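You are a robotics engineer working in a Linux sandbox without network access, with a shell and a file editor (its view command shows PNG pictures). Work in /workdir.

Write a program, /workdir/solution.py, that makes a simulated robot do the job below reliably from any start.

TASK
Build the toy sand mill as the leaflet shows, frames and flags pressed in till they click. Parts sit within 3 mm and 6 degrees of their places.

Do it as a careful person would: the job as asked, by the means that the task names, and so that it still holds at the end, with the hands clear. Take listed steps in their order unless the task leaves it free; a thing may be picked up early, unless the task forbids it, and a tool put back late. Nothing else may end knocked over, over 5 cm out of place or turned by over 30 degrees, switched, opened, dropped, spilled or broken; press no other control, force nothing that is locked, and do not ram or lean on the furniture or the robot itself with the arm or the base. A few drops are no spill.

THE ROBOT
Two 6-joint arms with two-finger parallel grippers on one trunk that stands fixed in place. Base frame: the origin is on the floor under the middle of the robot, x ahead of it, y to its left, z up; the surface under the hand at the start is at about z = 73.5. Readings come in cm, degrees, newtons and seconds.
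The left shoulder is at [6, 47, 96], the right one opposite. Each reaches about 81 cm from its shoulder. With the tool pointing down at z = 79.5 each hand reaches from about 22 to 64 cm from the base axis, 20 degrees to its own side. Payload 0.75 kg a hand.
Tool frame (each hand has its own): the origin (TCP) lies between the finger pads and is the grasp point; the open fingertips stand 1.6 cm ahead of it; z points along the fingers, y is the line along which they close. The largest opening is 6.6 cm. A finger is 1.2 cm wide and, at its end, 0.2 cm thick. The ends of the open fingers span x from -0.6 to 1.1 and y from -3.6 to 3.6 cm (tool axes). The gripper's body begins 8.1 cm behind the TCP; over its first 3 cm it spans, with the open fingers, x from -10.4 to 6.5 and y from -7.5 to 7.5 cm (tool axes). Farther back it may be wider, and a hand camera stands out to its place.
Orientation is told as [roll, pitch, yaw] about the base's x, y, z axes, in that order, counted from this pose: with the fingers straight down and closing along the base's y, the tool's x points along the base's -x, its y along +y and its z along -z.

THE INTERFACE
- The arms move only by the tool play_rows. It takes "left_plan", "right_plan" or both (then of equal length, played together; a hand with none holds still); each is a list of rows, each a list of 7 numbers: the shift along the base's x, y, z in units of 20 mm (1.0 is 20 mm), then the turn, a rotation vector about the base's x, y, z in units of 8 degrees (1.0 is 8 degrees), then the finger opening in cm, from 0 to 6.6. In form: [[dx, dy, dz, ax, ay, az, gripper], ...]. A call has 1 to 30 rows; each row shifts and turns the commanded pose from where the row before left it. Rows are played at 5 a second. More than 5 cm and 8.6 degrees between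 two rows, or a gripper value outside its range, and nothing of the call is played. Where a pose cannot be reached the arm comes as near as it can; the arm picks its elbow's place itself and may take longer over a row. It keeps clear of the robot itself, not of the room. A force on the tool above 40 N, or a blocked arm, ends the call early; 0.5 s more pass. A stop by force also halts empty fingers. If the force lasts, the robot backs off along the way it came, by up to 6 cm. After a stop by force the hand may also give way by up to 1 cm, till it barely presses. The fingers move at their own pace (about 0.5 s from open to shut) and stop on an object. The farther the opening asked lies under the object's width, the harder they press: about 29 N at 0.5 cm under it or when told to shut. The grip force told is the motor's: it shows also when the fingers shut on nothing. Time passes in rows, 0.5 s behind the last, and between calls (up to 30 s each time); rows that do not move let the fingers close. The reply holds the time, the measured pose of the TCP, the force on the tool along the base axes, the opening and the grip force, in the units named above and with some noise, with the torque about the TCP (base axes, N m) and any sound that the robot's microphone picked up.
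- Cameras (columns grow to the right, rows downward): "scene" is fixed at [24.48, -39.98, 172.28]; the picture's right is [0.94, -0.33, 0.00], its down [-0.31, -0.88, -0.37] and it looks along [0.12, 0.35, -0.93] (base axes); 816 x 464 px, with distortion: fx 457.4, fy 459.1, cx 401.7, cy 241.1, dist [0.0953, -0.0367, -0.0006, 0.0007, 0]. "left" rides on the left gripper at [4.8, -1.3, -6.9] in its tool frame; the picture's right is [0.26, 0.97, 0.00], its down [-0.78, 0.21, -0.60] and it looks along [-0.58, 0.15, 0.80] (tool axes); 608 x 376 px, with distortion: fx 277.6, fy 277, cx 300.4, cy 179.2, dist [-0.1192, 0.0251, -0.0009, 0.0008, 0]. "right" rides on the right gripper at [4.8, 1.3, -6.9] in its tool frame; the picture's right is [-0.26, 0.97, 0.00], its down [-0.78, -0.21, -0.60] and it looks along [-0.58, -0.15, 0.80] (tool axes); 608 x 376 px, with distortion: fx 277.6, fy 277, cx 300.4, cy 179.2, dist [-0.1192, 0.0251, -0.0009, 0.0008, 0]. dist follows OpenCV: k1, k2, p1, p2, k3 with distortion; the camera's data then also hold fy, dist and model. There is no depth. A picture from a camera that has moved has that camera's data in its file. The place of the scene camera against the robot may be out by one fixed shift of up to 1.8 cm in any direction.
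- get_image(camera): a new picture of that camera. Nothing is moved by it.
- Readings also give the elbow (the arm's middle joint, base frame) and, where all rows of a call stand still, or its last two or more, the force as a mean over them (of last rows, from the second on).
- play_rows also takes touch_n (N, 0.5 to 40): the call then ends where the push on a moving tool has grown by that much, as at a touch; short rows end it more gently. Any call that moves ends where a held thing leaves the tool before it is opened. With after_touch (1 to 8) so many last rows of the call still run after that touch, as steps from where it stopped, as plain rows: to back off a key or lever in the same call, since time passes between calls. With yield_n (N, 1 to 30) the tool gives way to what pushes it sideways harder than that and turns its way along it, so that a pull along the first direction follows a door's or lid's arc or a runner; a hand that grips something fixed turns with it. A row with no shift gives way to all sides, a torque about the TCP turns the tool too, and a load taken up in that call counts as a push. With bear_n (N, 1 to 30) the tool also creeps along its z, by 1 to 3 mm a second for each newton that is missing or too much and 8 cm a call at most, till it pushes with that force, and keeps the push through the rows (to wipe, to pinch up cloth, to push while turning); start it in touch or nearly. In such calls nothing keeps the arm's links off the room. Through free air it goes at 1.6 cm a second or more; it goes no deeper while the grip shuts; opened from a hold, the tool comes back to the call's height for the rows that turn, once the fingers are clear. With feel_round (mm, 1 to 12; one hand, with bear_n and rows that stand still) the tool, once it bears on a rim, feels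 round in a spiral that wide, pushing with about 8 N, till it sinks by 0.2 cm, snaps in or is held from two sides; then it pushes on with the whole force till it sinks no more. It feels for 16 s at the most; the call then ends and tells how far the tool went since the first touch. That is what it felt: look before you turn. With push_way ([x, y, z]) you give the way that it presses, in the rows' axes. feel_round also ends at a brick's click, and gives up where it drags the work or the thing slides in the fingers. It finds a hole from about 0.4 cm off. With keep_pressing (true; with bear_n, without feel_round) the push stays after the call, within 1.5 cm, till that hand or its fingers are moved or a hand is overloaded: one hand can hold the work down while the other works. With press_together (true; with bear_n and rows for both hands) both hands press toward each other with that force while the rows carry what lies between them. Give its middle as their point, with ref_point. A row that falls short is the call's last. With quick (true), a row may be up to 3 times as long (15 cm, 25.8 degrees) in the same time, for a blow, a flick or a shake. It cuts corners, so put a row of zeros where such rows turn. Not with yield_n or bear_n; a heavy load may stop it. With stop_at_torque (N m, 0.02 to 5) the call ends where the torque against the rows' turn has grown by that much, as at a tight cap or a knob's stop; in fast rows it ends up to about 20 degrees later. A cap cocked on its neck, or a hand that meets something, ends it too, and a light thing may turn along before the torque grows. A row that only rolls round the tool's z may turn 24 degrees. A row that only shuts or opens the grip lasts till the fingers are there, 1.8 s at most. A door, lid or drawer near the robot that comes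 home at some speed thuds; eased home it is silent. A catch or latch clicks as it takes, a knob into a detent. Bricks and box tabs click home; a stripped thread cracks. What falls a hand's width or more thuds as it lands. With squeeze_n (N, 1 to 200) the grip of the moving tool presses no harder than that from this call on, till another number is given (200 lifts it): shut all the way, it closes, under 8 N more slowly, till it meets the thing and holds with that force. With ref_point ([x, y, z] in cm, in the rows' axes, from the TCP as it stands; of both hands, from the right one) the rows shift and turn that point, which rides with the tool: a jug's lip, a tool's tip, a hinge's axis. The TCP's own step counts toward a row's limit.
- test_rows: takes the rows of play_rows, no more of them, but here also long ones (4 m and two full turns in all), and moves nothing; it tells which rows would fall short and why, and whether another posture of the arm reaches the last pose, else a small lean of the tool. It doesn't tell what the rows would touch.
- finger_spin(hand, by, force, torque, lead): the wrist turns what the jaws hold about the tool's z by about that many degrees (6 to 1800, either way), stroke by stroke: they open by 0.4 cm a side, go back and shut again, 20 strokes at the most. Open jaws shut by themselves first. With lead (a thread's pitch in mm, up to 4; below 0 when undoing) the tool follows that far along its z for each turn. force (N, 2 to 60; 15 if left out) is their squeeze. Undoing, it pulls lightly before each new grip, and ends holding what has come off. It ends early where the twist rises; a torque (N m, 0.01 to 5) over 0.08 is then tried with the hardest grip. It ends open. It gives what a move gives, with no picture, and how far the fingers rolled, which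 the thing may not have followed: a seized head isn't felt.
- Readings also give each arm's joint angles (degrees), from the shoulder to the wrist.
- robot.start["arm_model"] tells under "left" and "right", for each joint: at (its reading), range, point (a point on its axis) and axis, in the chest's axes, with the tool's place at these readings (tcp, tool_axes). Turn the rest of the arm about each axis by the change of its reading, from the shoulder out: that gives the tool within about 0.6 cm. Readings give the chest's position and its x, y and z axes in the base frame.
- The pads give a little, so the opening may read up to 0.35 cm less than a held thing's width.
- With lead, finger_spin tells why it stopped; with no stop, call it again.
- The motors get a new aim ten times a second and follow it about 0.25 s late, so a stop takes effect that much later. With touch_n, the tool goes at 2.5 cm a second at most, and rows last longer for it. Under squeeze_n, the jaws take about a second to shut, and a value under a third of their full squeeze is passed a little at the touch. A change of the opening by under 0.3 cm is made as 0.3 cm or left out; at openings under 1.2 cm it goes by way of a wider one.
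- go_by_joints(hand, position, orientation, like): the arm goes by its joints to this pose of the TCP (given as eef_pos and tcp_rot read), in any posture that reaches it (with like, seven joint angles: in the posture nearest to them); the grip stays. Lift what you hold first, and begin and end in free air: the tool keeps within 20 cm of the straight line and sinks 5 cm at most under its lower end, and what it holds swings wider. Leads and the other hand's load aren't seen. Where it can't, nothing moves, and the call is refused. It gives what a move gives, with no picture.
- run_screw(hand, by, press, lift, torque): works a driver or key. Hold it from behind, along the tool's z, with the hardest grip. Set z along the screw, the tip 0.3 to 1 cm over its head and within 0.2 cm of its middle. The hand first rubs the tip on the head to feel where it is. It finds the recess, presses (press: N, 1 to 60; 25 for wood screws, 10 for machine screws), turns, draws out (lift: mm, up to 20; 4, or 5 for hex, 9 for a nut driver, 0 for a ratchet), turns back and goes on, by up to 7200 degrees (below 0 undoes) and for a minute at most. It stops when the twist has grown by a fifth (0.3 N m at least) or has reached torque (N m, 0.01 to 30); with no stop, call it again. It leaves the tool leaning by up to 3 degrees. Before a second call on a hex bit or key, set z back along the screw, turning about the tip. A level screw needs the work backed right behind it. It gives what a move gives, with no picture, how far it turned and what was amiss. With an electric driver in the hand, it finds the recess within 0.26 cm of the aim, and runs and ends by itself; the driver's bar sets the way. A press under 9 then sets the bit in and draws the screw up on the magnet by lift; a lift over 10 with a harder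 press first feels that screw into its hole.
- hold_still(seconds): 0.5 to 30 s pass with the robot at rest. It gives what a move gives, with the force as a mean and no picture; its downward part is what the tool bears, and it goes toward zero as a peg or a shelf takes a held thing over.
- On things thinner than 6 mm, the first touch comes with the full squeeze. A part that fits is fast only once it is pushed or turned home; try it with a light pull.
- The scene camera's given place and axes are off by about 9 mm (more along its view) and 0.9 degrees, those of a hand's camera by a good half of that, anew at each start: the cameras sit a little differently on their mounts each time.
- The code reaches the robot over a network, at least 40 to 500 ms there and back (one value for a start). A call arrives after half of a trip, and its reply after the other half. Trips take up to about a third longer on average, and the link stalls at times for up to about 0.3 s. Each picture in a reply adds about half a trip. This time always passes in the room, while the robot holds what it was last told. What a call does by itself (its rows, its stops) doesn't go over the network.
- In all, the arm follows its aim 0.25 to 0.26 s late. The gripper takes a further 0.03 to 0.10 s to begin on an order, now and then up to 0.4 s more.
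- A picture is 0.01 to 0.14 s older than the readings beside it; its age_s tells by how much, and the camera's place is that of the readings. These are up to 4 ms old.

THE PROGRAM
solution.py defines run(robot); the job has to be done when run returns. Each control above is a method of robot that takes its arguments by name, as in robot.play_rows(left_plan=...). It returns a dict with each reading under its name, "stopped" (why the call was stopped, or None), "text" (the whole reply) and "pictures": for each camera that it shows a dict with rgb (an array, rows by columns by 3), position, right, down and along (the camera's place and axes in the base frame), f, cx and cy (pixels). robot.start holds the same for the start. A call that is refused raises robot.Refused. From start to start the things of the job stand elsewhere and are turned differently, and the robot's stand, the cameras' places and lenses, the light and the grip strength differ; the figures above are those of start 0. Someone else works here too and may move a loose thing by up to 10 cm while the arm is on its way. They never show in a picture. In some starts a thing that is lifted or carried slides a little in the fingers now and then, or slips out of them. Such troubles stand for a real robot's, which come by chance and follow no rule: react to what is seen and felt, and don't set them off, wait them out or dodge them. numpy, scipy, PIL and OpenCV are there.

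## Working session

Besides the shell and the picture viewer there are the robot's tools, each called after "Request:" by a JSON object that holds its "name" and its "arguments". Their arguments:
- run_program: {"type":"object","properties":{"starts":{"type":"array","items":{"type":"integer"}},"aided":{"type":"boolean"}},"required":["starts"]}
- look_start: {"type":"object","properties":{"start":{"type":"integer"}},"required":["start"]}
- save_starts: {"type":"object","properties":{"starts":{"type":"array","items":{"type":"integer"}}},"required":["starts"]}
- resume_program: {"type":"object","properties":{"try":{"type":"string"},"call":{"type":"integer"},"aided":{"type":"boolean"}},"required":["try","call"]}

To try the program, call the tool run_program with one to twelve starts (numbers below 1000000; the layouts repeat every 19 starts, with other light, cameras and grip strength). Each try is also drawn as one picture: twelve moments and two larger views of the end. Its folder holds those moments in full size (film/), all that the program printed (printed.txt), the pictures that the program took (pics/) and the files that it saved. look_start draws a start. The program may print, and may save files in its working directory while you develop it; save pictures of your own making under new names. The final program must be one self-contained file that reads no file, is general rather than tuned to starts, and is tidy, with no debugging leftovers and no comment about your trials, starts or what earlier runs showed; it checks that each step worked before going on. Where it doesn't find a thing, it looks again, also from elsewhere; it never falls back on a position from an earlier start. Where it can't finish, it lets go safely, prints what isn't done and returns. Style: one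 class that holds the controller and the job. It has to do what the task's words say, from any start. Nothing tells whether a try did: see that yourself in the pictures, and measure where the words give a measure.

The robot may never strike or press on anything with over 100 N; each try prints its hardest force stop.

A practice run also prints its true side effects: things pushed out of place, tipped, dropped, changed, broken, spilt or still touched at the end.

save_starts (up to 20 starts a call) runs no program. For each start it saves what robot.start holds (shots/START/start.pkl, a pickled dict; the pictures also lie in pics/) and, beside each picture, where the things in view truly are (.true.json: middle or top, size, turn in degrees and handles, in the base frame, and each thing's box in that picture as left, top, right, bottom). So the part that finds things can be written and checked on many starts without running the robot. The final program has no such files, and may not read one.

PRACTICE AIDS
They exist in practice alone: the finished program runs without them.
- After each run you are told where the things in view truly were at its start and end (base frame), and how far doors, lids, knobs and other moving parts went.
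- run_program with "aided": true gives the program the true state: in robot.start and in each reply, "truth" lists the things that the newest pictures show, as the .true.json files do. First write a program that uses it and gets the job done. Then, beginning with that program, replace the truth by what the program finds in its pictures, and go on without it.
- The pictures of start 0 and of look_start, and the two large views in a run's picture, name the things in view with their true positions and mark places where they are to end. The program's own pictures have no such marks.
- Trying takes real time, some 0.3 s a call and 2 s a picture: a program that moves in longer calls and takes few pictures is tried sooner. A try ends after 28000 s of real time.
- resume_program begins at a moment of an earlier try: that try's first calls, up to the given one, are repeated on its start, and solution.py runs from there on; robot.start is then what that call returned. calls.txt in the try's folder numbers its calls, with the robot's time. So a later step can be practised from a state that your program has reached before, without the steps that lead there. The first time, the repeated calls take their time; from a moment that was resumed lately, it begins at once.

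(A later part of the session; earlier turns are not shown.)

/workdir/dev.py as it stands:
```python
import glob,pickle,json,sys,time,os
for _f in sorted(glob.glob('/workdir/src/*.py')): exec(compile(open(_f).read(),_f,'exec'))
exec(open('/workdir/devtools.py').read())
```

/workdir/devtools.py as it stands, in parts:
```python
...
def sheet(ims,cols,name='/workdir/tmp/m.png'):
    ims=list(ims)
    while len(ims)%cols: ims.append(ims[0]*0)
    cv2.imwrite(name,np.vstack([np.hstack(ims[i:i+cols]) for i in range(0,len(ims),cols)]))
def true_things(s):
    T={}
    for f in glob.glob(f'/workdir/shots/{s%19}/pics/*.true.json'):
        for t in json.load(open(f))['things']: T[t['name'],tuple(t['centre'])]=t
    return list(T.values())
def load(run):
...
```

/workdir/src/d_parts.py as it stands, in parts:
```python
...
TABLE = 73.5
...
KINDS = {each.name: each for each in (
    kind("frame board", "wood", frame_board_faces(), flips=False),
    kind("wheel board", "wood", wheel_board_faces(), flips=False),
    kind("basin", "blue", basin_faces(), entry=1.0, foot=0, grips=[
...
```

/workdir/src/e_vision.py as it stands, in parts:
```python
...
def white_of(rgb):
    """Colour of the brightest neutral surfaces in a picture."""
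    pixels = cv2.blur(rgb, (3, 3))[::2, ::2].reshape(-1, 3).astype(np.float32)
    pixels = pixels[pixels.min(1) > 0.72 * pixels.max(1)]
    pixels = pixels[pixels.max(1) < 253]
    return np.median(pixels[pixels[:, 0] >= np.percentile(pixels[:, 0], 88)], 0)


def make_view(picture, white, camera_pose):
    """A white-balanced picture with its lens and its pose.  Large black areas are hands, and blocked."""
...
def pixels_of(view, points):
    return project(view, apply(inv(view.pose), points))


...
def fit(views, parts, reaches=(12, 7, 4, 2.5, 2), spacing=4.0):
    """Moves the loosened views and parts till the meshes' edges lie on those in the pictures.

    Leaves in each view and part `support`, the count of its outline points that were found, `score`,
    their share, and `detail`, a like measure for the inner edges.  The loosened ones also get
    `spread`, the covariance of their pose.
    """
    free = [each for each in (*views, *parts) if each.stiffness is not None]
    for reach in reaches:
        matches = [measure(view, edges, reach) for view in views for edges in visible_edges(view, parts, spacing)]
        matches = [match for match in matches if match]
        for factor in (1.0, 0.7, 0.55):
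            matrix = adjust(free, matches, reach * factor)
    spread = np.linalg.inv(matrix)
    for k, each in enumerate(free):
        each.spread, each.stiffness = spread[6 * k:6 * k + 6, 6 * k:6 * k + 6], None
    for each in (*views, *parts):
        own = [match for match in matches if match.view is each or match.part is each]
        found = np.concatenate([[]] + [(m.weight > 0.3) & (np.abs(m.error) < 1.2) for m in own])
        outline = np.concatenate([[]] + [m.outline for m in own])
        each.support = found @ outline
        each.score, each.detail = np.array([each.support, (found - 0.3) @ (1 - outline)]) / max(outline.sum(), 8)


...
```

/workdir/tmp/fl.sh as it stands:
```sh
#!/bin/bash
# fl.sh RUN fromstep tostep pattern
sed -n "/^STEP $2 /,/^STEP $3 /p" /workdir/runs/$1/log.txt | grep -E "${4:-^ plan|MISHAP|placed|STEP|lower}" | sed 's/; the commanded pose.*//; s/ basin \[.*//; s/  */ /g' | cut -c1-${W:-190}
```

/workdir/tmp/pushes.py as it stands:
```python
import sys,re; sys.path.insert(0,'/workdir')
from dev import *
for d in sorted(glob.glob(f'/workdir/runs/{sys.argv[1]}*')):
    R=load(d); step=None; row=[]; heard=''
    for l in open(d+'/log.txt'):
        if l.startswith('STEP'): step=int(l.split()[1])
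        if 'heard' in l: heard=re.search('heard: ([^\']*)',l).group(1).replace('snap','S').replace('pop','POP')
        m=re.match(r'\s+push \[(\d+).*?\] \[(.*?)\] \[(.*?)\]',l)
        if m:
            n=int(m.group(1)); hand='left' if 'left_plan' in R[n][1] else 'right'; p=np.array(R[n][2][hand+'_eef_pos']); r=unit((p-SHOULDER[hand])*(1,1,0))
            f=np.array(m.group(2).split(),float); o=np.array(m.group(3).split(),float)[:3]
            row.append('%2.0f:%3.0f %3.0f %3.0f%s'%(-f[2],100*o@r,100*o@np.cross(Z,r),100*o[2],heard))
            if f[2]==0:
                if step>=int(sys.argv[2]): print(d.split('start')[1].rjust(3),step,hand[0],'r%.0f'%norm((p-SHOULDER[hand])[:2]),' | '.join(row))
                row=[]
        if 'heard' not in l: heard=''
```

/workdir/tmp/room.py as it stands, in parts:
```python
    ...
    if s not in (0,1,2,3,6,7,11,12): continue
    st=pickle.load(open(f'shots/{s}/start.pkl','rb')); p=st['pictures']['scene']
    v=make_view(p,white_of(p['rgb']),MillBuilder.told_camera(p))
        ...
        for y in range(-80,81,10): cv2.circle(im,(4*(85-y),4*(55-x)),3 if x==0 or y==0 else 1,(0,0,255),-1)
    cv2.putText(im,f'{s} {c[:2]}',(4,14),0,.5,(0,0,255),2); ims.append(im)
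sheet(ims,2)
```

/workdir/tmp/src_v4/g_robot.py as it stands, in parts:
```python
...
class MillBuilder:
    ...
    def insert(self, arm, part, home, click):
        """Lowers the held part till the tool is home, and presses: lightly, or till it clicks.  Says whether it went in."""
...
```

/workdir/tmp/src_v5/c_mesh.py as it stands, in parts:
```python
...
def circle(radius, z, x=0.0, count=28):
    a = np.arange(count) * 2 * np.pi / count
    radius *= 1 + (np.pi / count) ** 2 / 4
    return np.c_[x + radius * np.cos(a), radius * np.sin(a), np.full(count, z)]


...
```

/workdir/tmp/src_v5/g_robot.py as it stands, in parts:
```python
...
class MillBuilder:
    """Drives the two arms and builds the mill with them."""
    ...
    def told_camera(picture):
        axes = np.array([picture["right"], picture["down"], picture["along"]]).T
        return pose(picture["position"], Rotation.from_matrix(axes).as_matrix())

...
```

```bash
cd /workdir && for r in 019_start11 019_start12 019_start21 019_start22 019_start25 019_start27 019_start7; do echo $r; W=150 tmp/fl.sh $r 9 11 '^ plan|MISHAP|lower' | sed 's/ t[0-9]* cpu[0-9]*//; s/ w 0.6//; s/\(True\|False\).*/\1/' | tr '\n' '~' | sed 's/~ lower \[[0-9]*\]//g' | tr '~' '\n'; done
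```

```text
019_start11
 plan [368] flag [ 46.85 -30.48 74.84] right [ 46. -31.4 76. ] yaw95 tilt48 roll4 via [10. 4.2 2.1] [ 0. 0. 45.]
MISHAP [382] the flag sits in the fingers so that it cannot be put in True
 plan [390] flag [ 47.19 -30.1 75.06] right [ 46.3 -30.3 75.7] yaw-83 tilt-50 roll-3 via [10. 4.2 2.1] [ 0. 0. 45.] True
 plan [425] flag [ 54.97 -17.41 79.05] right [ 54. -19.1 78.8] yaw-106 tilt-35 roll-1 direct False False False True
 plan [496] flag [ 58.05 -25.64 74.57] right [ 57.3 -25. 76.3] yaw84 tilt39 roll7 via [10. 4.2 2.1] [ 0. 0. 180.] True
 plan [529] flag [ 53.44 -17.89 79.08] right [ 53.4 -17.9 80.1] yaw-180 tilt-35 roll-1 direct True
019_start12
 plan [397] flag [ 55.41 -38.88 73.89] right [ 56.2 -38.4 75.4] yaw85 tilt37 roll-12 via [10. -4.2 2.1] [ 0. 0. 180.]
MISHAP [408] the flag is in the way of the fingers
 plan [412] flag [ 55.34 -38.96 73.93] right [ 56.6 -38.1 75.2] yaw86 tilt48 roll9 via [10. -4.2 2.1] [ 0. 0. 180.]
MISHAP [423] the flag is in the way of the fingers
 plan [427] flag [ 55.4 -38.9 73.92] right [ 56.3 -38.4 74.8] yaw-95 tilt-47 roll9 via [10. -4.2 2.1] [ -0. -0. -135.]
MISHAP [438] the flag is in the way of the fingers
 plan [442] flag [ 55.35 -38.87 74.03] right [ 56.3 -36.6 75.3] yaw85 tilt-13 roll-8 via [ 45.01 -59.35 74.14] [-92. -0. -0.]
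MISHAP [457] the right arm stopped short: stopped in row 23 (right hand): the arm was blocked True
 plan [466] flag [ 55.65 -38.83 74.29] right [ 56.8 -36.6 75.3] yaw86 tilt-13 roll-1 via [ 45.01 -59.35 74.14] [-92. -0. -0.]
MISHAP [481] the right arm stopped short: stopped in row 23 (right hand): the arm was blocked True
 plan [490] flag [ 55.55 -38.8 74.13] right [ 56.8 -36.6 75.3] yaw85 tilt-12 roll4 via [ 45.01 -59.35 74.14] [-92. -0. -0.]
MISHAP [505] the right arm stopped short: stopped in row 23 (right hand): the arm was blocked True
 plan [515] flag [ 55.38 -38.86 74.22] right [ 56.4 -36.6 75.6] yaw86 tilt-10 roll-4 via [ 49.07 -54.33 74.14] [ -42.6 -102.8 99.3] False
 plan [541] flag [ 46.16 -56.04 74.61] right [ 47.5 -56.1 75.2] yaw45 tilt47 roll-0 via [10. -4.2 2.1] [ 0. 0. 180.]
 plan [543] flag [ 46.89 -54.99 74.83] right [ 47.8 -55.3 75.5] yaw32 tilt40 roll7 via [10. -4.2 2.1] [ 0. 0. 135.]
MISHAP [548] the flag is no longer where it was
 plan [552] flag [ 46.64 -55.08 73.66] right [ 47. -55.8 75.2] yaw-148 tilt-48 roll-18 direct
 plan [554] flag [ 46.44 -54.87 74.14] right [ 47.4 -55.4 74.8] yaw-149 tilt-47 roll4 via [10. -4.2 2.1] [ -0. -0. -135.]
MISHAP [565] the flag is in the way of the fingers
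MISHAP [565] GIVEN UP
 plan [565] flag [ 44.19 -38.17 74.68] right [ 43.5 -38.6 76.2] yaw-102 tilt38 roll-17 via [10. -4.2 2.1] [ 0. 0. 180.] False True
 plan [604] flag [ 47.91 -30.97 78.84] right [ 49.9 -31.3 78.6] yaw-18 tilt-35 roll0 direct True
019_start21
 plan [392] flag [ 49.12 -36.27 74.99] right [ 50. -38.8 76. ] yaw-82 tilt-27 roll24 via [ 25.92 -19.99 74.14] [70.8 70.8 68.3]
MISHAP [409] the right arm stopped short: out of reach True
 plan [420] flag [ 49.18 -35.9 74.9 ] right [ 49.9 -38.5 75.9] yaw-81 tilt-27 roll33 via [ 32.62 -18.01 74.14] [ 70.8 -70.8 -68.3]
MISHAP [436] the flag sits in the fingers so that it cannot be put in
 plan [444] flag [ 48.79 -36.29 74.94] right [ 49.5 -36.9 75.6] yaw89 tilt-47 roll-23 via [10. -4.2 2.1] [ 0. 0. 45.]
MISHAP [454] the flag is in the way of the fingers
 plan [458] flag [ 48.85 -36.25 74.95] right [ 49.5 -37.5 76.4] yaw-90 tilt32 roll14 via [10. 4.2 2.1] [ 0. 0. 45.] True
 plan [490] flag [ 53.35 -29.19 79.04] right [ 52.2 -30.8 78.8] yaw-111 tilt-38 roll-4 direct
 plan [493] flag [ 58.25 -24.45 74.34] right [ 58.5 -23.1 75.8] yaw40 tilt5 roll5 via [ 27.93 -15.93 74.14] [-42.6 102.8 -99.3] True
 plan [515] flag [ 29.75 -18.93 74.17] right [ 30. -17.3 75.2] yaw135 tilt47 roll15 direct False True
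 plan [564] flag [ 55.19 -23.14 74.17] right [ 53.9 -23.4 76. ] yaw126 tilt36 roll-10 via [10. 4.2 2.1] [0. 0. 0.] True
 plan [597] flag [ 53.39 -29.49 79.06] right [ 52.2 -30.6 78.8] yaw-101 tilt-35 roll1 direct False True True
MISHAP [662] the right arm stopped short: stopped in row 3 (right hand): the held thing left the tool
MISHAP [704] no flag was found
MISHAP [721] the flag cannot be taken to its place from where it seems to lie
MISHAP [763] no flag was found
MISHAP [801] no flag was found
 plan [812] flag [ 50.44 -19.79 74.32] right [ 50. -19.6 76.5] yaw156 tilt39 roll-20 via [10. -4.2 2.1] [ -0. -0. -135.]
MISHAP [814] the flag is not where it was
MISHAP [855] no flag was found
MISHAP [894] no flag was found
MISHAP [894] GIVEN UP
019_start22
 plan [372] flag [ 53.45 -29.96 74.68] right [ 52.5 -31.5 76.4] yaw17 tilt-4 roll8 via [ 41.5 -46.65 74.14] [92. 0. 0.] True
 plan [395] flag [ 42.45 -50.04 74.12] right [ 41.5 -49.1 75.2] yaw90 tilt47 roll0 via [10. 4.2 2.1] [ 0. 0. 45.]
MISHAP [399] the right arm stopped short: stopped in row 8 (right hand): the arm was blocked
 plan [399] flag [ 42.58 -50.07 73.95] right [ 41.7 -49.5 74.8] yaw-92 tilt-48 roll-5 via [10. 4.2 2.1] [ 0. 0. 45.]
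MISHAP [403] the right arm stopped short: stopped in row 8 (right hand): the force on the tool passed its limit at 40 N (the readings are 
 plan [403] flag [ 42.73 -50.04 73.41] right [ 41.6 -49.4 74.8] yaw-92 tilt-47 roll10 via [10. 4.2 2.1] [ 0. 0. 45.]
MISHAP [407] the right arm stopped short: stopped in row 8 (right hand): the force on the tool passed its limit at 40 N (the readings are 
MISHAP [407] the flag cannot be taken to its place from where it seems to lie
 plan [411] flag [ 42.53 -49.93 73.94] right [ 41.8 -49.4 74.7] yaw-91 tilt-48 roll-18 via [10. -4.2 2.1] [ 0. 0. 45.]
MISHAP [415] the right arm stopped short: stopped in row 9 (right hand): the arm was blocked
 plan [415] flag [ 42.74 -50. 73.48] right [ 41.6 -49. 75.2] yaw88 tilt47 roll-10 via [10. 4.2 2.1] [ 0. 0. 45.]
MISHAP [419] the right arm stopped short: stopped in row 9 (right hand): the arm was blocked
 plan [419] flag [ 42.59 -50.04 73.85] right [ 41.5 -49.1 75.3] yaw88 tilt49 roll-9 via [10. 4.2 2.1] [ 0. 0. 45.]
MISHAP [423] the right arm stopped short: stopped in row 9 (right hand): the arm was blocked
 plan [423] flag [ 42.57 -50.11 73.96] right [ 42. -49.9 75. ] yaw90 tilt58 roll21 via [10. 4.2 2.1] [ 0. 0. 90.]
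MISHAP [427] the right arm stopped short: stopped in row 9 (right hand): the arm was blocked
MISHAP [427] GIVEN UP
 plan [427] flag [ 54.77 -13.37 74.78] right [ 55.6 -13. 76. ] yaw-89 tilt-10 roll8 via [ 39.5 -45.65 74.14] [92. 0. 0.] True
 plan [450] flag [ 40.51 -49. 74.05] right [ 39.5 -48.4 74.8] yaw-90 tilt-47 roll-0 via [10. 4.2 2.1] [ 0. 0. 180.]
MISHAP [454] the right arm stopped short: stopped in row 8 (right hand): the force on the tool passed its limit at 40 N (the readings are 
 plan [454] flag [ 40.46 -49.12 73.67] right [ 39.5 -48.1 75.3] yaw91 tilt45 roll2 via [10. -4.2 2.1] [ 0. 0. 90.]
MISHAP [458] the right arm stopped short: stopped in row 9 (right hand): the arm was blocked (forearm on something outside)
 plan [458] flag [ 40.3 -49.11 74.27] right [ 39.4 -48.2 75.2] yaw91 tilt48 roll2 via [10. -4.2 2.1] [ 0. 0. 90.]
MISHAP [462] the right arm stopped short: stopped in row 9 (right hand): the arm was blocked
 plan [462] flag [ 40.32 -49.13 74.26] right [ 39.4 -48.6 74.8] yaw-89 tilt-48 roll-1 via [10. 4.2 2.1] [ 0. 0. 180.] True
 plan [501] flag [ 53.1 -17.96 79.01] right [ 53.1 -18. 78.8] yaw177 tilt-35 roll-1 direct
MISHAP [514] the flag sits in the fingers so that it cannot be put in
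 plan [522] flag [ 53.08 -17.7 78.53] right [ 53.1 -17.7 78.3] yaw144 tilt-36 roll-0 direct True
019_start25
 plan [389] flag [ 61.74 -31.11 74.04] right [ 60. -30.3 75.6] yaw2 tilt11 roll3 via [ 39.99 -52.65 74.14] [ -0. -129.5 125. ] True
 plan [413] flag [ 39.11 -56.02 74.05] right [ 40.1 -55.1 75.2] yaw90 tilt47 roll-0 via [10. -4.2 2.1] [ 0. 0. 180.]
MISHAP [417] the right arm stopped short: stopped in row 8 (right hand): the arm was blocked (forearm on something outside)
 plan [417] flag [ 38.87 -55.94 73.91] right [ 39.9 -55.4 74.8] yaw-91 tilt-48 roll-2 via [10. -4.2 2.1] [ -0. -0. -135.]
MISHAP [421] the right arm stopped short: stopped in row 8 (right hand): the force on the tool passed its limit at 40 N (the readings are 
 plan [421] flag [ 39.1 -56. 73.57] right [ 40. -55. 75.2] yaw89 tilt47 roll-4 via [10. -4.2 2.1] [ 0. 0. 180.]
MISHAP [425] the right arm stopped short: stopped in row 8 (right hand): the arm was blocked
 plan [425] flag [ 38.89 -55.89 73.83] right [ 39.7 -55.4 74.8] yaw-91 tilt-48 roll14 via [10. -4.2 2.1] [ 0. 0. 180.]
MISHAP [429] the right arm stopped short: stopped in row 8 (right hand): the force on the tool passed its limit at 40 N (the readings are 
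 plan [429] flag [ 39.06 -56.03 73.51] right [ 40.2 -55.9 75.1] yaw89 tilt57 roll11 via [10. -4.2 2.1] [ -0. -0. -135.]
MISHAP [433] the right arm stopped short: stopped in row 7 (right hand): the arm was blocked
 plan [433] flag [ 38.9 -55.89 73.75] right [ 40.2 -55.7 75. ] yaw90 tilt58 roll15 via [10. -4.2 2.1] [ -0. -0. -135.]
MISHAP [437] the right arm stopped short: stopped in row 7 (right hand): the arm was blocked (forearm on something outside)
 plan [437] flag [ 38.88 -55.96 73.86] right [ 40.2 -55.8 75. ] yaw90 tilt58 roll16 via [10. -4.2 2.1] [ -0. -0. -135.]
MISHAP [441] the right arm stopped short: stopped in row 7 (right hand): the arm was blocked
 plan [441] flag [ 38.87 -55.91 73.81] right [ 40.1 -55.8 75. ] yaw90 tilt59 roll16 via [10. -4.2 2.1] [ -0. -0. -135.]
MISHAP [445] the right arm stopped short: stopped in row 8 (right hand): the arm was blocked (forearm on something outside)
MISHAP [445] GIVEN UP
 plan [445] flag [ 42.99 -32.61 74.95] right [ 44.4 -32.2 76.4] yaw-18 tilt35 roll4 direct
MISHAP [461] the flag sits in the fingers so that it cannot be put in True
 plan [471] flag [ 43.43 -32.11 75.05] right [ 44.9 -31.6 76.5] yaw-18 tilt35 roll0 direct
MISHAP [487] the flag sits in the fingers so that it cannot be put in True
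 plan [495] flag [ 43.53 -32.11 75.07] right [ 44.8 -31. 75.9] yaw158 tilt-34 roll29 direct True
019_start27
 plan [368] flag [ 61.48 -18.98 74.41] right [ 59. -19.1 76.2] yaw163 tilt-11 roll3 via [ 46.53 -49.93 74.14] [ 86.8 -35.9 -34.7] True
 plan [390] flag [ 44.9 -53.06 74.3 ] right [ 44.6 -52. 74.8] yaw-135 tilt-47 roll0 via [10. 4.2 2.1] [ 0. 0. 45.] True
 plan [421] flag [ 59.05 -22.78 79.18] right [ 57.9 -24.4 78.9] yaw-117 tilt-36 roll-2 direct False True
 plan [467] flag [ 40.12 -42.11 73.92] right [ 40.7 -41.9 75.2] yaw-9 tilt39 roll33 via [10. -4.2 2.1] [ 0. 0. 90.] False False False False False False
MISHAP [552] the flag does not go in True
 plan [566] flag [ 40.8 -41.78 74.25] right [ 41.6 -41.3 75.1] yaw170 tilt-34 roll-21 via [10. 4.2 2.1] [ 0. 0. 180.]
MISHAP [582] the flag sits in the fingers so that it cannot be put in True
 plan [593] flag [ 41.02 -41.48 74.43] right [ 41.6 -41.3 75.2] yaw-9 tilt40 roll30 via [10. 4.2 2.1] [ 0. 0. 180.]
MISHAP [604] the right arm stopped short: stopped in row 2 (right hand): the force on the tool passed its limit at 40 N (the readings are 
 plan [604] flag [ 41.14 -41.71 73.96] right [ 43.5 -41.2 75.5] yaw-10 tilt-10 roll5 via [ 40.04 -44.65 74.14] [92. 0. 0.] True
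 plan [626] flag [ 41.1 -47.97 74.24] right [ 40.1 -47.4 74.8] yaw-90 tilt-47 roll0 via [10. 4.2 2.1] [ 0. 0. 45.] True
 plan [657] flag [ 58.99 -22.7 79.23] right [ 58.1 -23.9 79.3] yaw62 tilt36 roll1 direct False True
019_start7
 plan [378] flag [ 42.21 -43.44 74.86] right [ 41.2 -42.9 75.7] yaw-87 tilt-48 roll-3 direct True
 plan [418] flag [ 55.04 -39. 73.94] right [ 54.2 -40. 75.3] yaw-85 tilt49 roll-2 via [10. 4.2 2.1] [ 0. 0. 180.] True
 plan [446] flag [ 47.41 -33.53 78.73] right [ 49.3 -33.1 78.5] yaw29 tilt-35 roll0 direct True
```

```bash
cd /workdir && cat > tmp/room2.py <<'E'
import sys; sys.path.insert(0,'/workdir')
from dev import *
ims=[]
for s in map(int,sys.argv[1:]):
    T=true_things(s); B={t['name']:np.array(t['centre']) for t in T if 'board' in t['name']}
    c=np.mean([B.get('wheel board'),B.get('frame board',B['wheel board']+(0,51,0))],0); c[2]=TABLE
    st=pickle.load(open(f'shots/{s}/start.pkl','rb')); p=st['pictures']['scene']
    v=make_view(p,white_of(p['rgb']),MillBuilder.told_camera(p))
    xs=c[0]+np.arange(45,-25,-.2); ys=c[1]+np.arange(30,-75,-.2)
    Yg,Xg=np.meshgrid(ys,xs); g=np.dstack([Xg,Yg,np.full(Xg.shape,TABLE)])
    px=pixels_of(v,g).astype(np.float32)
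    im=cv2.remap(p['rgb'][...,::-1].copy(),px,None,cv2.INTER_LINEAR)
    for x in range(-20,55,10):
        for y in range(-80,81,10): cv2.circle(im,(5*(30-y),5*(45-x)),3 if x==0 or y==0 else 1,(0,0,255),-1)
    cv2.putText(im,f'{s} {c[:2]}',(4,14),0,.5,(0,0,255),2); ims.append(im)
sheet(ims,3)
E
python tmp/room2.py 0 1 3 5 6 12 14 15 16 17 18 10
```

```text
(no output)
```

View /workdir/tmp/m.png

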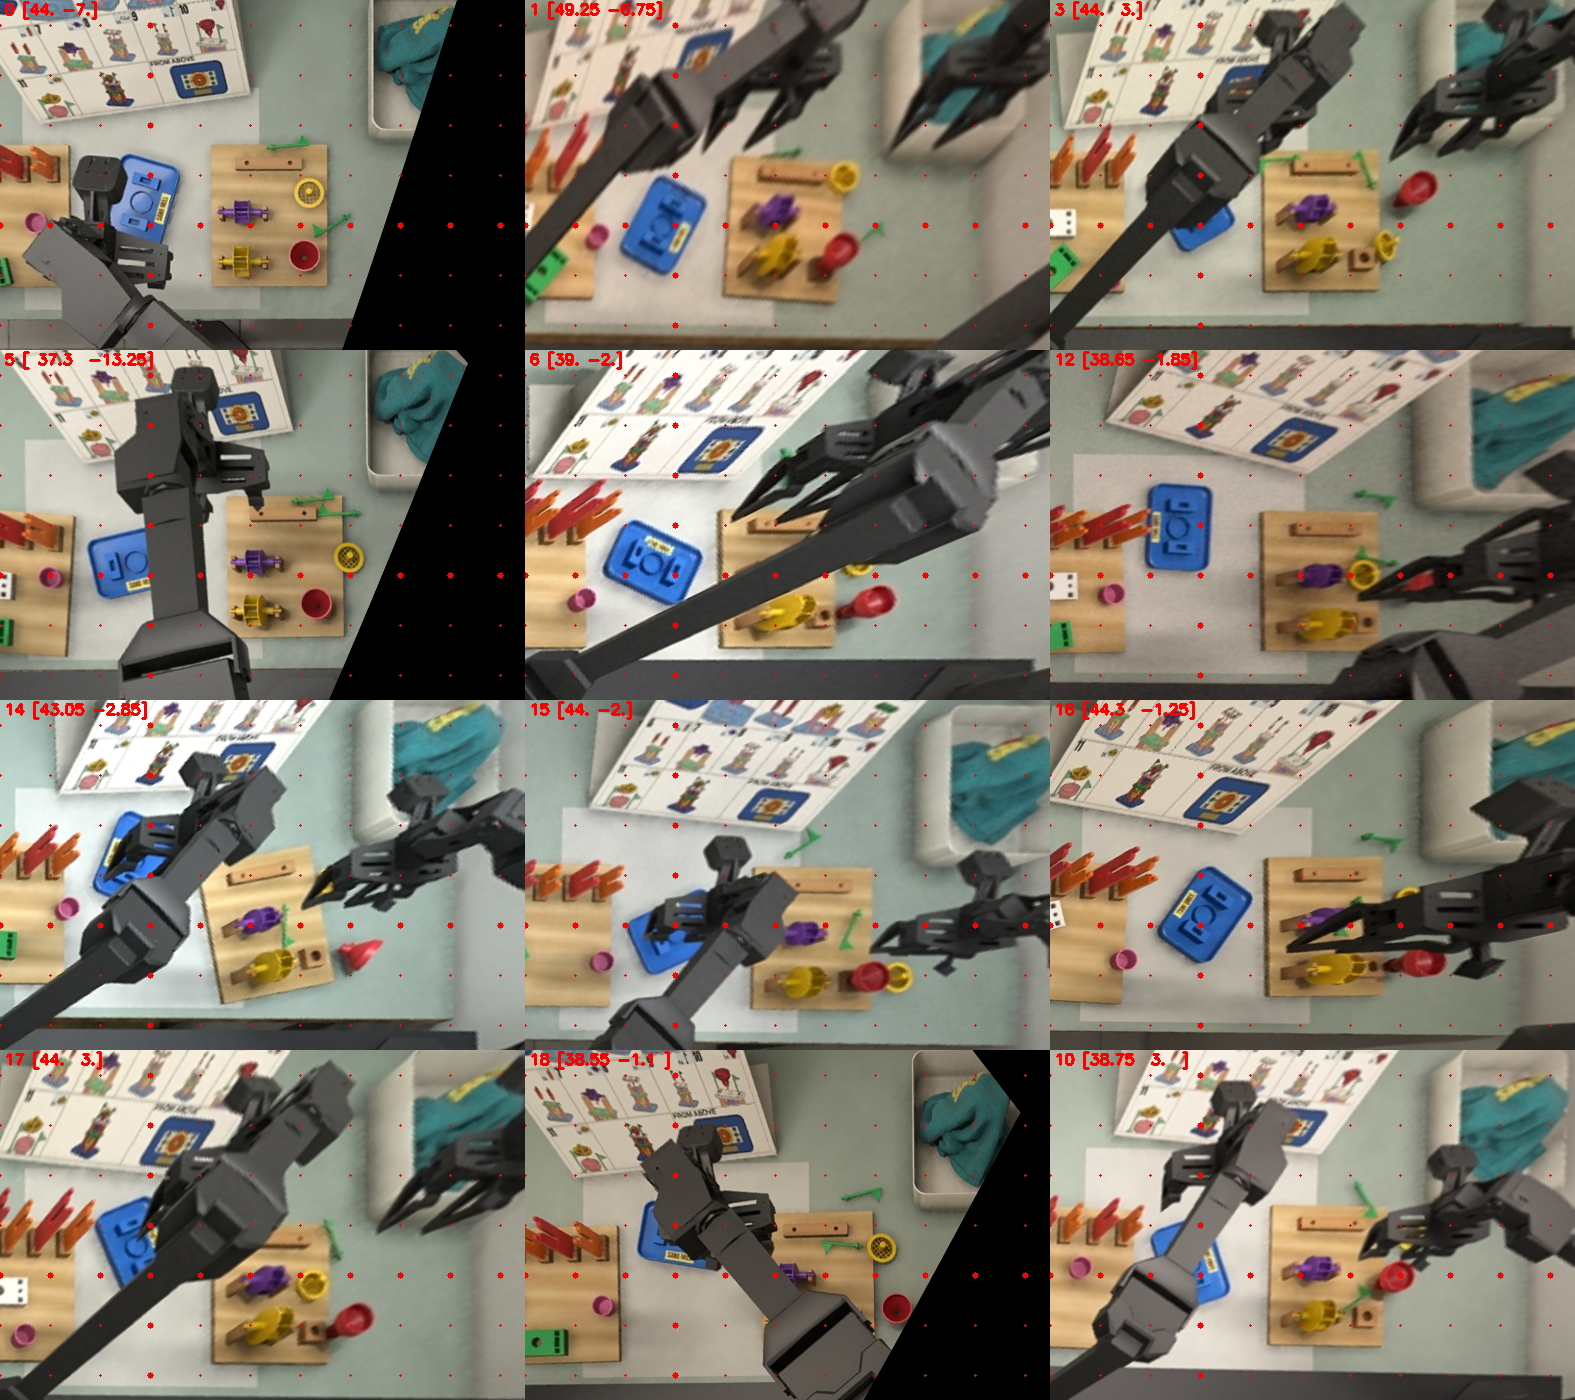

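```bash
cd /workdir && ls *.py; for f in t_*.py; do echo "== $f"; cat $f; done | head -60; grep -c "pop" runs/01[89]*/log.txt; for r in runs/019*; do echo $r $(grep "placed.*white" $r/log.txt | tail -1 | sed 's/.*basin//') $(grep "^STEP 9" $r/log.txt); done; python tmp/pushes.py 019 1 | grep -v "^ *[0-9]* \(9\|10\) " | cut -c1-110
```

```text
base.py
dev.py
devtools.py
devwrap.py
e1.py
e2.py
e3.py
e4.py
e5.py
ed.py
kin.py
shapes.py
solution.py
t_full.py
t_joint.py
t_survey.py
== t_full.py

def run(robot):
    cv2.setNumThreads(1); b=Dev(robot)
    try: b.build()
    except Exception: log(traceback.format_exc()); print('FAILED at step',b.k,traceback.format_exc().split('\n')[-2])
    log('END',b.at()); print(b.at(),'; '.join(b.notes)[:600])
== t_joint.py

def run(robot):
    b=Dev(robot); out=[]; V=int(os.getcwd().split('start')[-1])//19
    for a in b.arms.values(): b.reset_command(a)
    gain,rest,damp,wr=[(.3,1,[2]*6,3),(0,1,[2]*6,3),(.3,1,[2,4,12,2,1,2],1.5),(.3,3,[2]*6,3)][V]
    def nudge(arm,tool,point):
        here, there = arm.pose @ pose(point), tool @ pose(point); q0=arm.q
        weight = np.array([50, 50, 30, wr, wr, 4])
        slope = weight[:, None] * jacobian(arm.hand, arm.q, here[:3, 3])
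        wanted = arm.q + np.linalg.solve(slope.T @ slope + np.diag(damp), slope.T @ (weight * offset(here, there)))
        b.glide(arm, [wanted], 0.7, rest)
        arm.drift = np.clip(arm.drift + gain * (arm.q - wanted), -1, 1)
        e=offset(there,arm.pose @ pose(point)); o=unit((there[:3,3]-SHOULDER[arm.hand])*(1,1,0)); M=np.array([o,np.cross(Z,o),Z])
        return np.r_[M@e[:3],M@e[3:],wanted-q0,arm.q-q0]
    for hand,side in SIDE.items():
        arm=b.arms[hand]; b.park(b.arms[OTHER[hand]])
        for k,(x,y,z,yaw,tilt,f) in enumerate([(37,-4,84,30,10,1),(39,-7,84,45,20,8),(33,-1,84,45,0,8),(36,-4,90,45,20,6),(36,-4,96,45,30,3),(36,-4,94,0,45,3),(36,-4,94,90,45,3),(36,-4,89,-45,0,2)]):
            home=pose((x,y,z),attitude(side*yaw,tilt)); point=apply(inv(home),home[:3,3]-f*Z)
            if posture(hand,home) is None: continue
            inward=unit((SHOULDER[hand]-home[:3,3])*(1,1,0)); lead=.8*inward+(-1)**k*.65*np.cross(Z,inward)
            b.travel(arm,moved(home,1.6*lead+3.1*Z))
            out.append([nudge(arm,moved(home,s*lead+h*Z),point) for s,h in ((1.1,1.9),(.5,1.5),(0,1.25),(0,1.15),(0,.75),(0,.35),(0,0))])
    pickle.dump(np.array(out),open('id.pkl','wb'))
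== t_survey.py

def run(robot):
    b=MillBuilder(Rec(robot))
    park=lambda h:pose((32,-38*SIDE[h],103),attitude(15*SIDE[h]))
    b.glide(b.arms['right'],[inverse('right',park('right'))],3.5)
    for h,a in b.arms.items():
        for p in SURVEY:
            b.glide(a,[inverse(h,b.survey_pose(h,*p))],3.5); b.look(a)
        if h=='left': b.glide(a,[inverse(h,park(h))],3.5)
runs/018_start1/log.txt:0
runs/018_start13/log.txt:0
runs/018_start14/log.txt:0
runs/018_start17/log.txt:0
runs/018_start3/log.txt:0
runs/018_start8/log.txt:1
runs/019_start11/log.txt:0
runs/019_start12/log.txt:0
runs/019_start20/log.txt:3
runs/019_start21/log.txt:3
runs/019_start22/log.txt:0
runs/019_start25/log.txt:0
runs/019_start27/log.txt:0
runs/019_start7/log.txt:0
runs/019_start11 [35.5, 0.7, 74.3] -45.0 STEP 9 flag [368 t508 cpu104]
runs/019_start12 [35.4, -4.1, 74.3] 134.0 STEP 9 flag [397 t590 cpu111]
runs/019_start20 [37.0, -5.1, 74.3] -45.0 STEP 9 flag [384 t593 cpu109]
runs/019_start21 [35.5, -5.3, 74.3] -44.0 STEP 9 flag [392 t539 cpu106]
runs/019_start22 [35.0, 0.9, 74.3] -46.0 STEP 9 flag [372 t505 cpu105]
runs/019_start25 [35.2, -4.0, 74.3] 135.0 STEP 9 flag [389 t529 cpu104]
runs/019_start27 [36.3, -3.8, 74.3] -45.0 STEP 9 flag [368 t519 cpu107]
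runs/019_start7 [35.3, -9.8, 74.3] 130.0 STEP 9 flag [378 t534 cpu106]
 11 1 l r59  4:  6  -0   7 |  8:  6  -0   5 | 12:  2   2  -7S | -0:  6   1  33
 11 2 l r51  4: -4   3   6 |  8: -6   2  -7S | -0:  0   0   3
 11 5 l r59  4:  0   0   6 |  8: -3   2  -3S | -0: -6   3  16
 11 6 l r51  4:  1   0   9 |  8:  1  -4  -2S | -0: -0   1   3
 12 1 l r62  4:  1  -2  16 |  8:  0   0   6S | -0: -4   2   5
 12 2 l r56  4:  6  -1   7 |  8:  1  -2  -4S | -0: -9   2   3
 12 5 l r64  4:  7  -2   5 |  8: -1  -1  -6S | -0: -3   2  26
 12 6 l r56  4:  0  -1  10 |  8:  0   0   2S | -0: -5   6   8
 20 1 l r64  4:  1   1  12 |  8: -7   1   5S | -0: -0  -2  -1
 20 2 l r56  4:  1   1  14 |  8: -5  -2   2S | -0:-12  -7   3
 20 5 l r64  4: -4   5  12 |  8: -7   4   3S | -0: -4  -2   1
 20 6 l r56  4:  1   1  13 |  8: -3  -1   5S | -0: -4  -2   2
 21 1 l r64  4:  1   1   5 |  8: -8   2  -4S | -0: -2  -3  -0
 21 2 l r56  4: -1   3   7 |  8:  1   3  -3S | -0: -3  -1   2
 21 5 l r64  4: -2   1   9 |  8: -3   4  -2S | -0:  1  -3   1
 21 6 l r57  4:  2  -0  10 |  8: -0  -4  -0S | -0: 11  -0  41
 22 1 l r59  4:  8   2   8 |  8:  7  -1  -2S | -0:  1   1   2
 22 2 l r51  4:  0  -1  11 |  8: -2   0  -0S | -0: -1  -1   2
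 22 5 l r59  4: -4  -0  11 |  8:  2   5   3S | -0: -3  -1   3
 22 6 l r51  4: -0   1  14 |  8: -2   6   5S | -0: -1  -1   2
 25 1 l r63  4: -1   1  11 |  8: -4   1   1S | -0: -5   1   0
 25 2 l r55  4:  2  -0   8 |  8: -0   1   1S | -0:-13   0   1
 25 5 l r63  4:  1   0   7 |  8: -5   2  -0S | -0: -4   0   0
 25 6 l r55  4: -2  -1  10 |  8: -4  -1  -2S | -0:  5   2   1
 27 1 l r63  4:  2  -0   8 |  8: -4  -1   0S | -0: -1   1   2
 27 2 l r55  4:  5  -1   8 |  8:  0  -4  -4S | -0: -2   1   3
 27 5 l r63  4: -2   0  10 |  8: -3  -2  -1S | -0: -9   2   1
 27 6 l r55  4:  1  -0  10 |  8: -1  -3   0S | -0: -1   0   4
  7 1 l r68  4: -1   5   9 |  8: -5   7   7 | 12:-10   7   0S | -0: -1  -4   2
  7 2 l r60  4: -7   1   7 |  8:-10   4  -3S | -0: -4  -7  -1
  7 5 l r68  4:  1  -0   6 |  8: -4   5  -2S | -0: -5  -2   2
  7 6 l r60  4: -1   0  11 |  8: -4   0  -0S | -0: -6  -3   2
```

```bash
cd /workdir && for r in 018_start8 019_start20 019_start21; do echo $r; grep -E "^STEP|pop" runs/$r/log.txt | grep -B1 pop | cut -c1-150; done; grep -h heard runs/01[89]*/log.txt | sed 's/.*heard/heard/' | sort | uniq -c
```

```text
018_start8
STEP 9 flag [381 t526 cpu81]
  !! [493 t700 cpu106] ['heard: snap, pop']
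019_start20
STEP 9 flag [384 t593 cpu109]
  !! [433 t680 cpu131] ['heard: pop, snap']
--
STEP 12 sieve [556 t873 cpu177]
  !! [575 t911 cpu182] ['heard: pop']
  !! [585 t923 cpu185] ['heard: pop']
019_start21
STEP 10 flag [564 t932 cpu281]
  !! [640 t1067 cpu313] ['heard: pop']
  !! [641 t1068 cpu313] ['heard: snap, pop']
STEP 11 funnel [894 t1578 cpu467]
  !! [1016 t1723 cpu496] ['heard: pop']
      4 heard: pop']
      1 heard: pop, snap']
     77 heard: snap']
      2 heard: snap, pop']
      4 heard: thud']
      2 heard: thud, thud']
```

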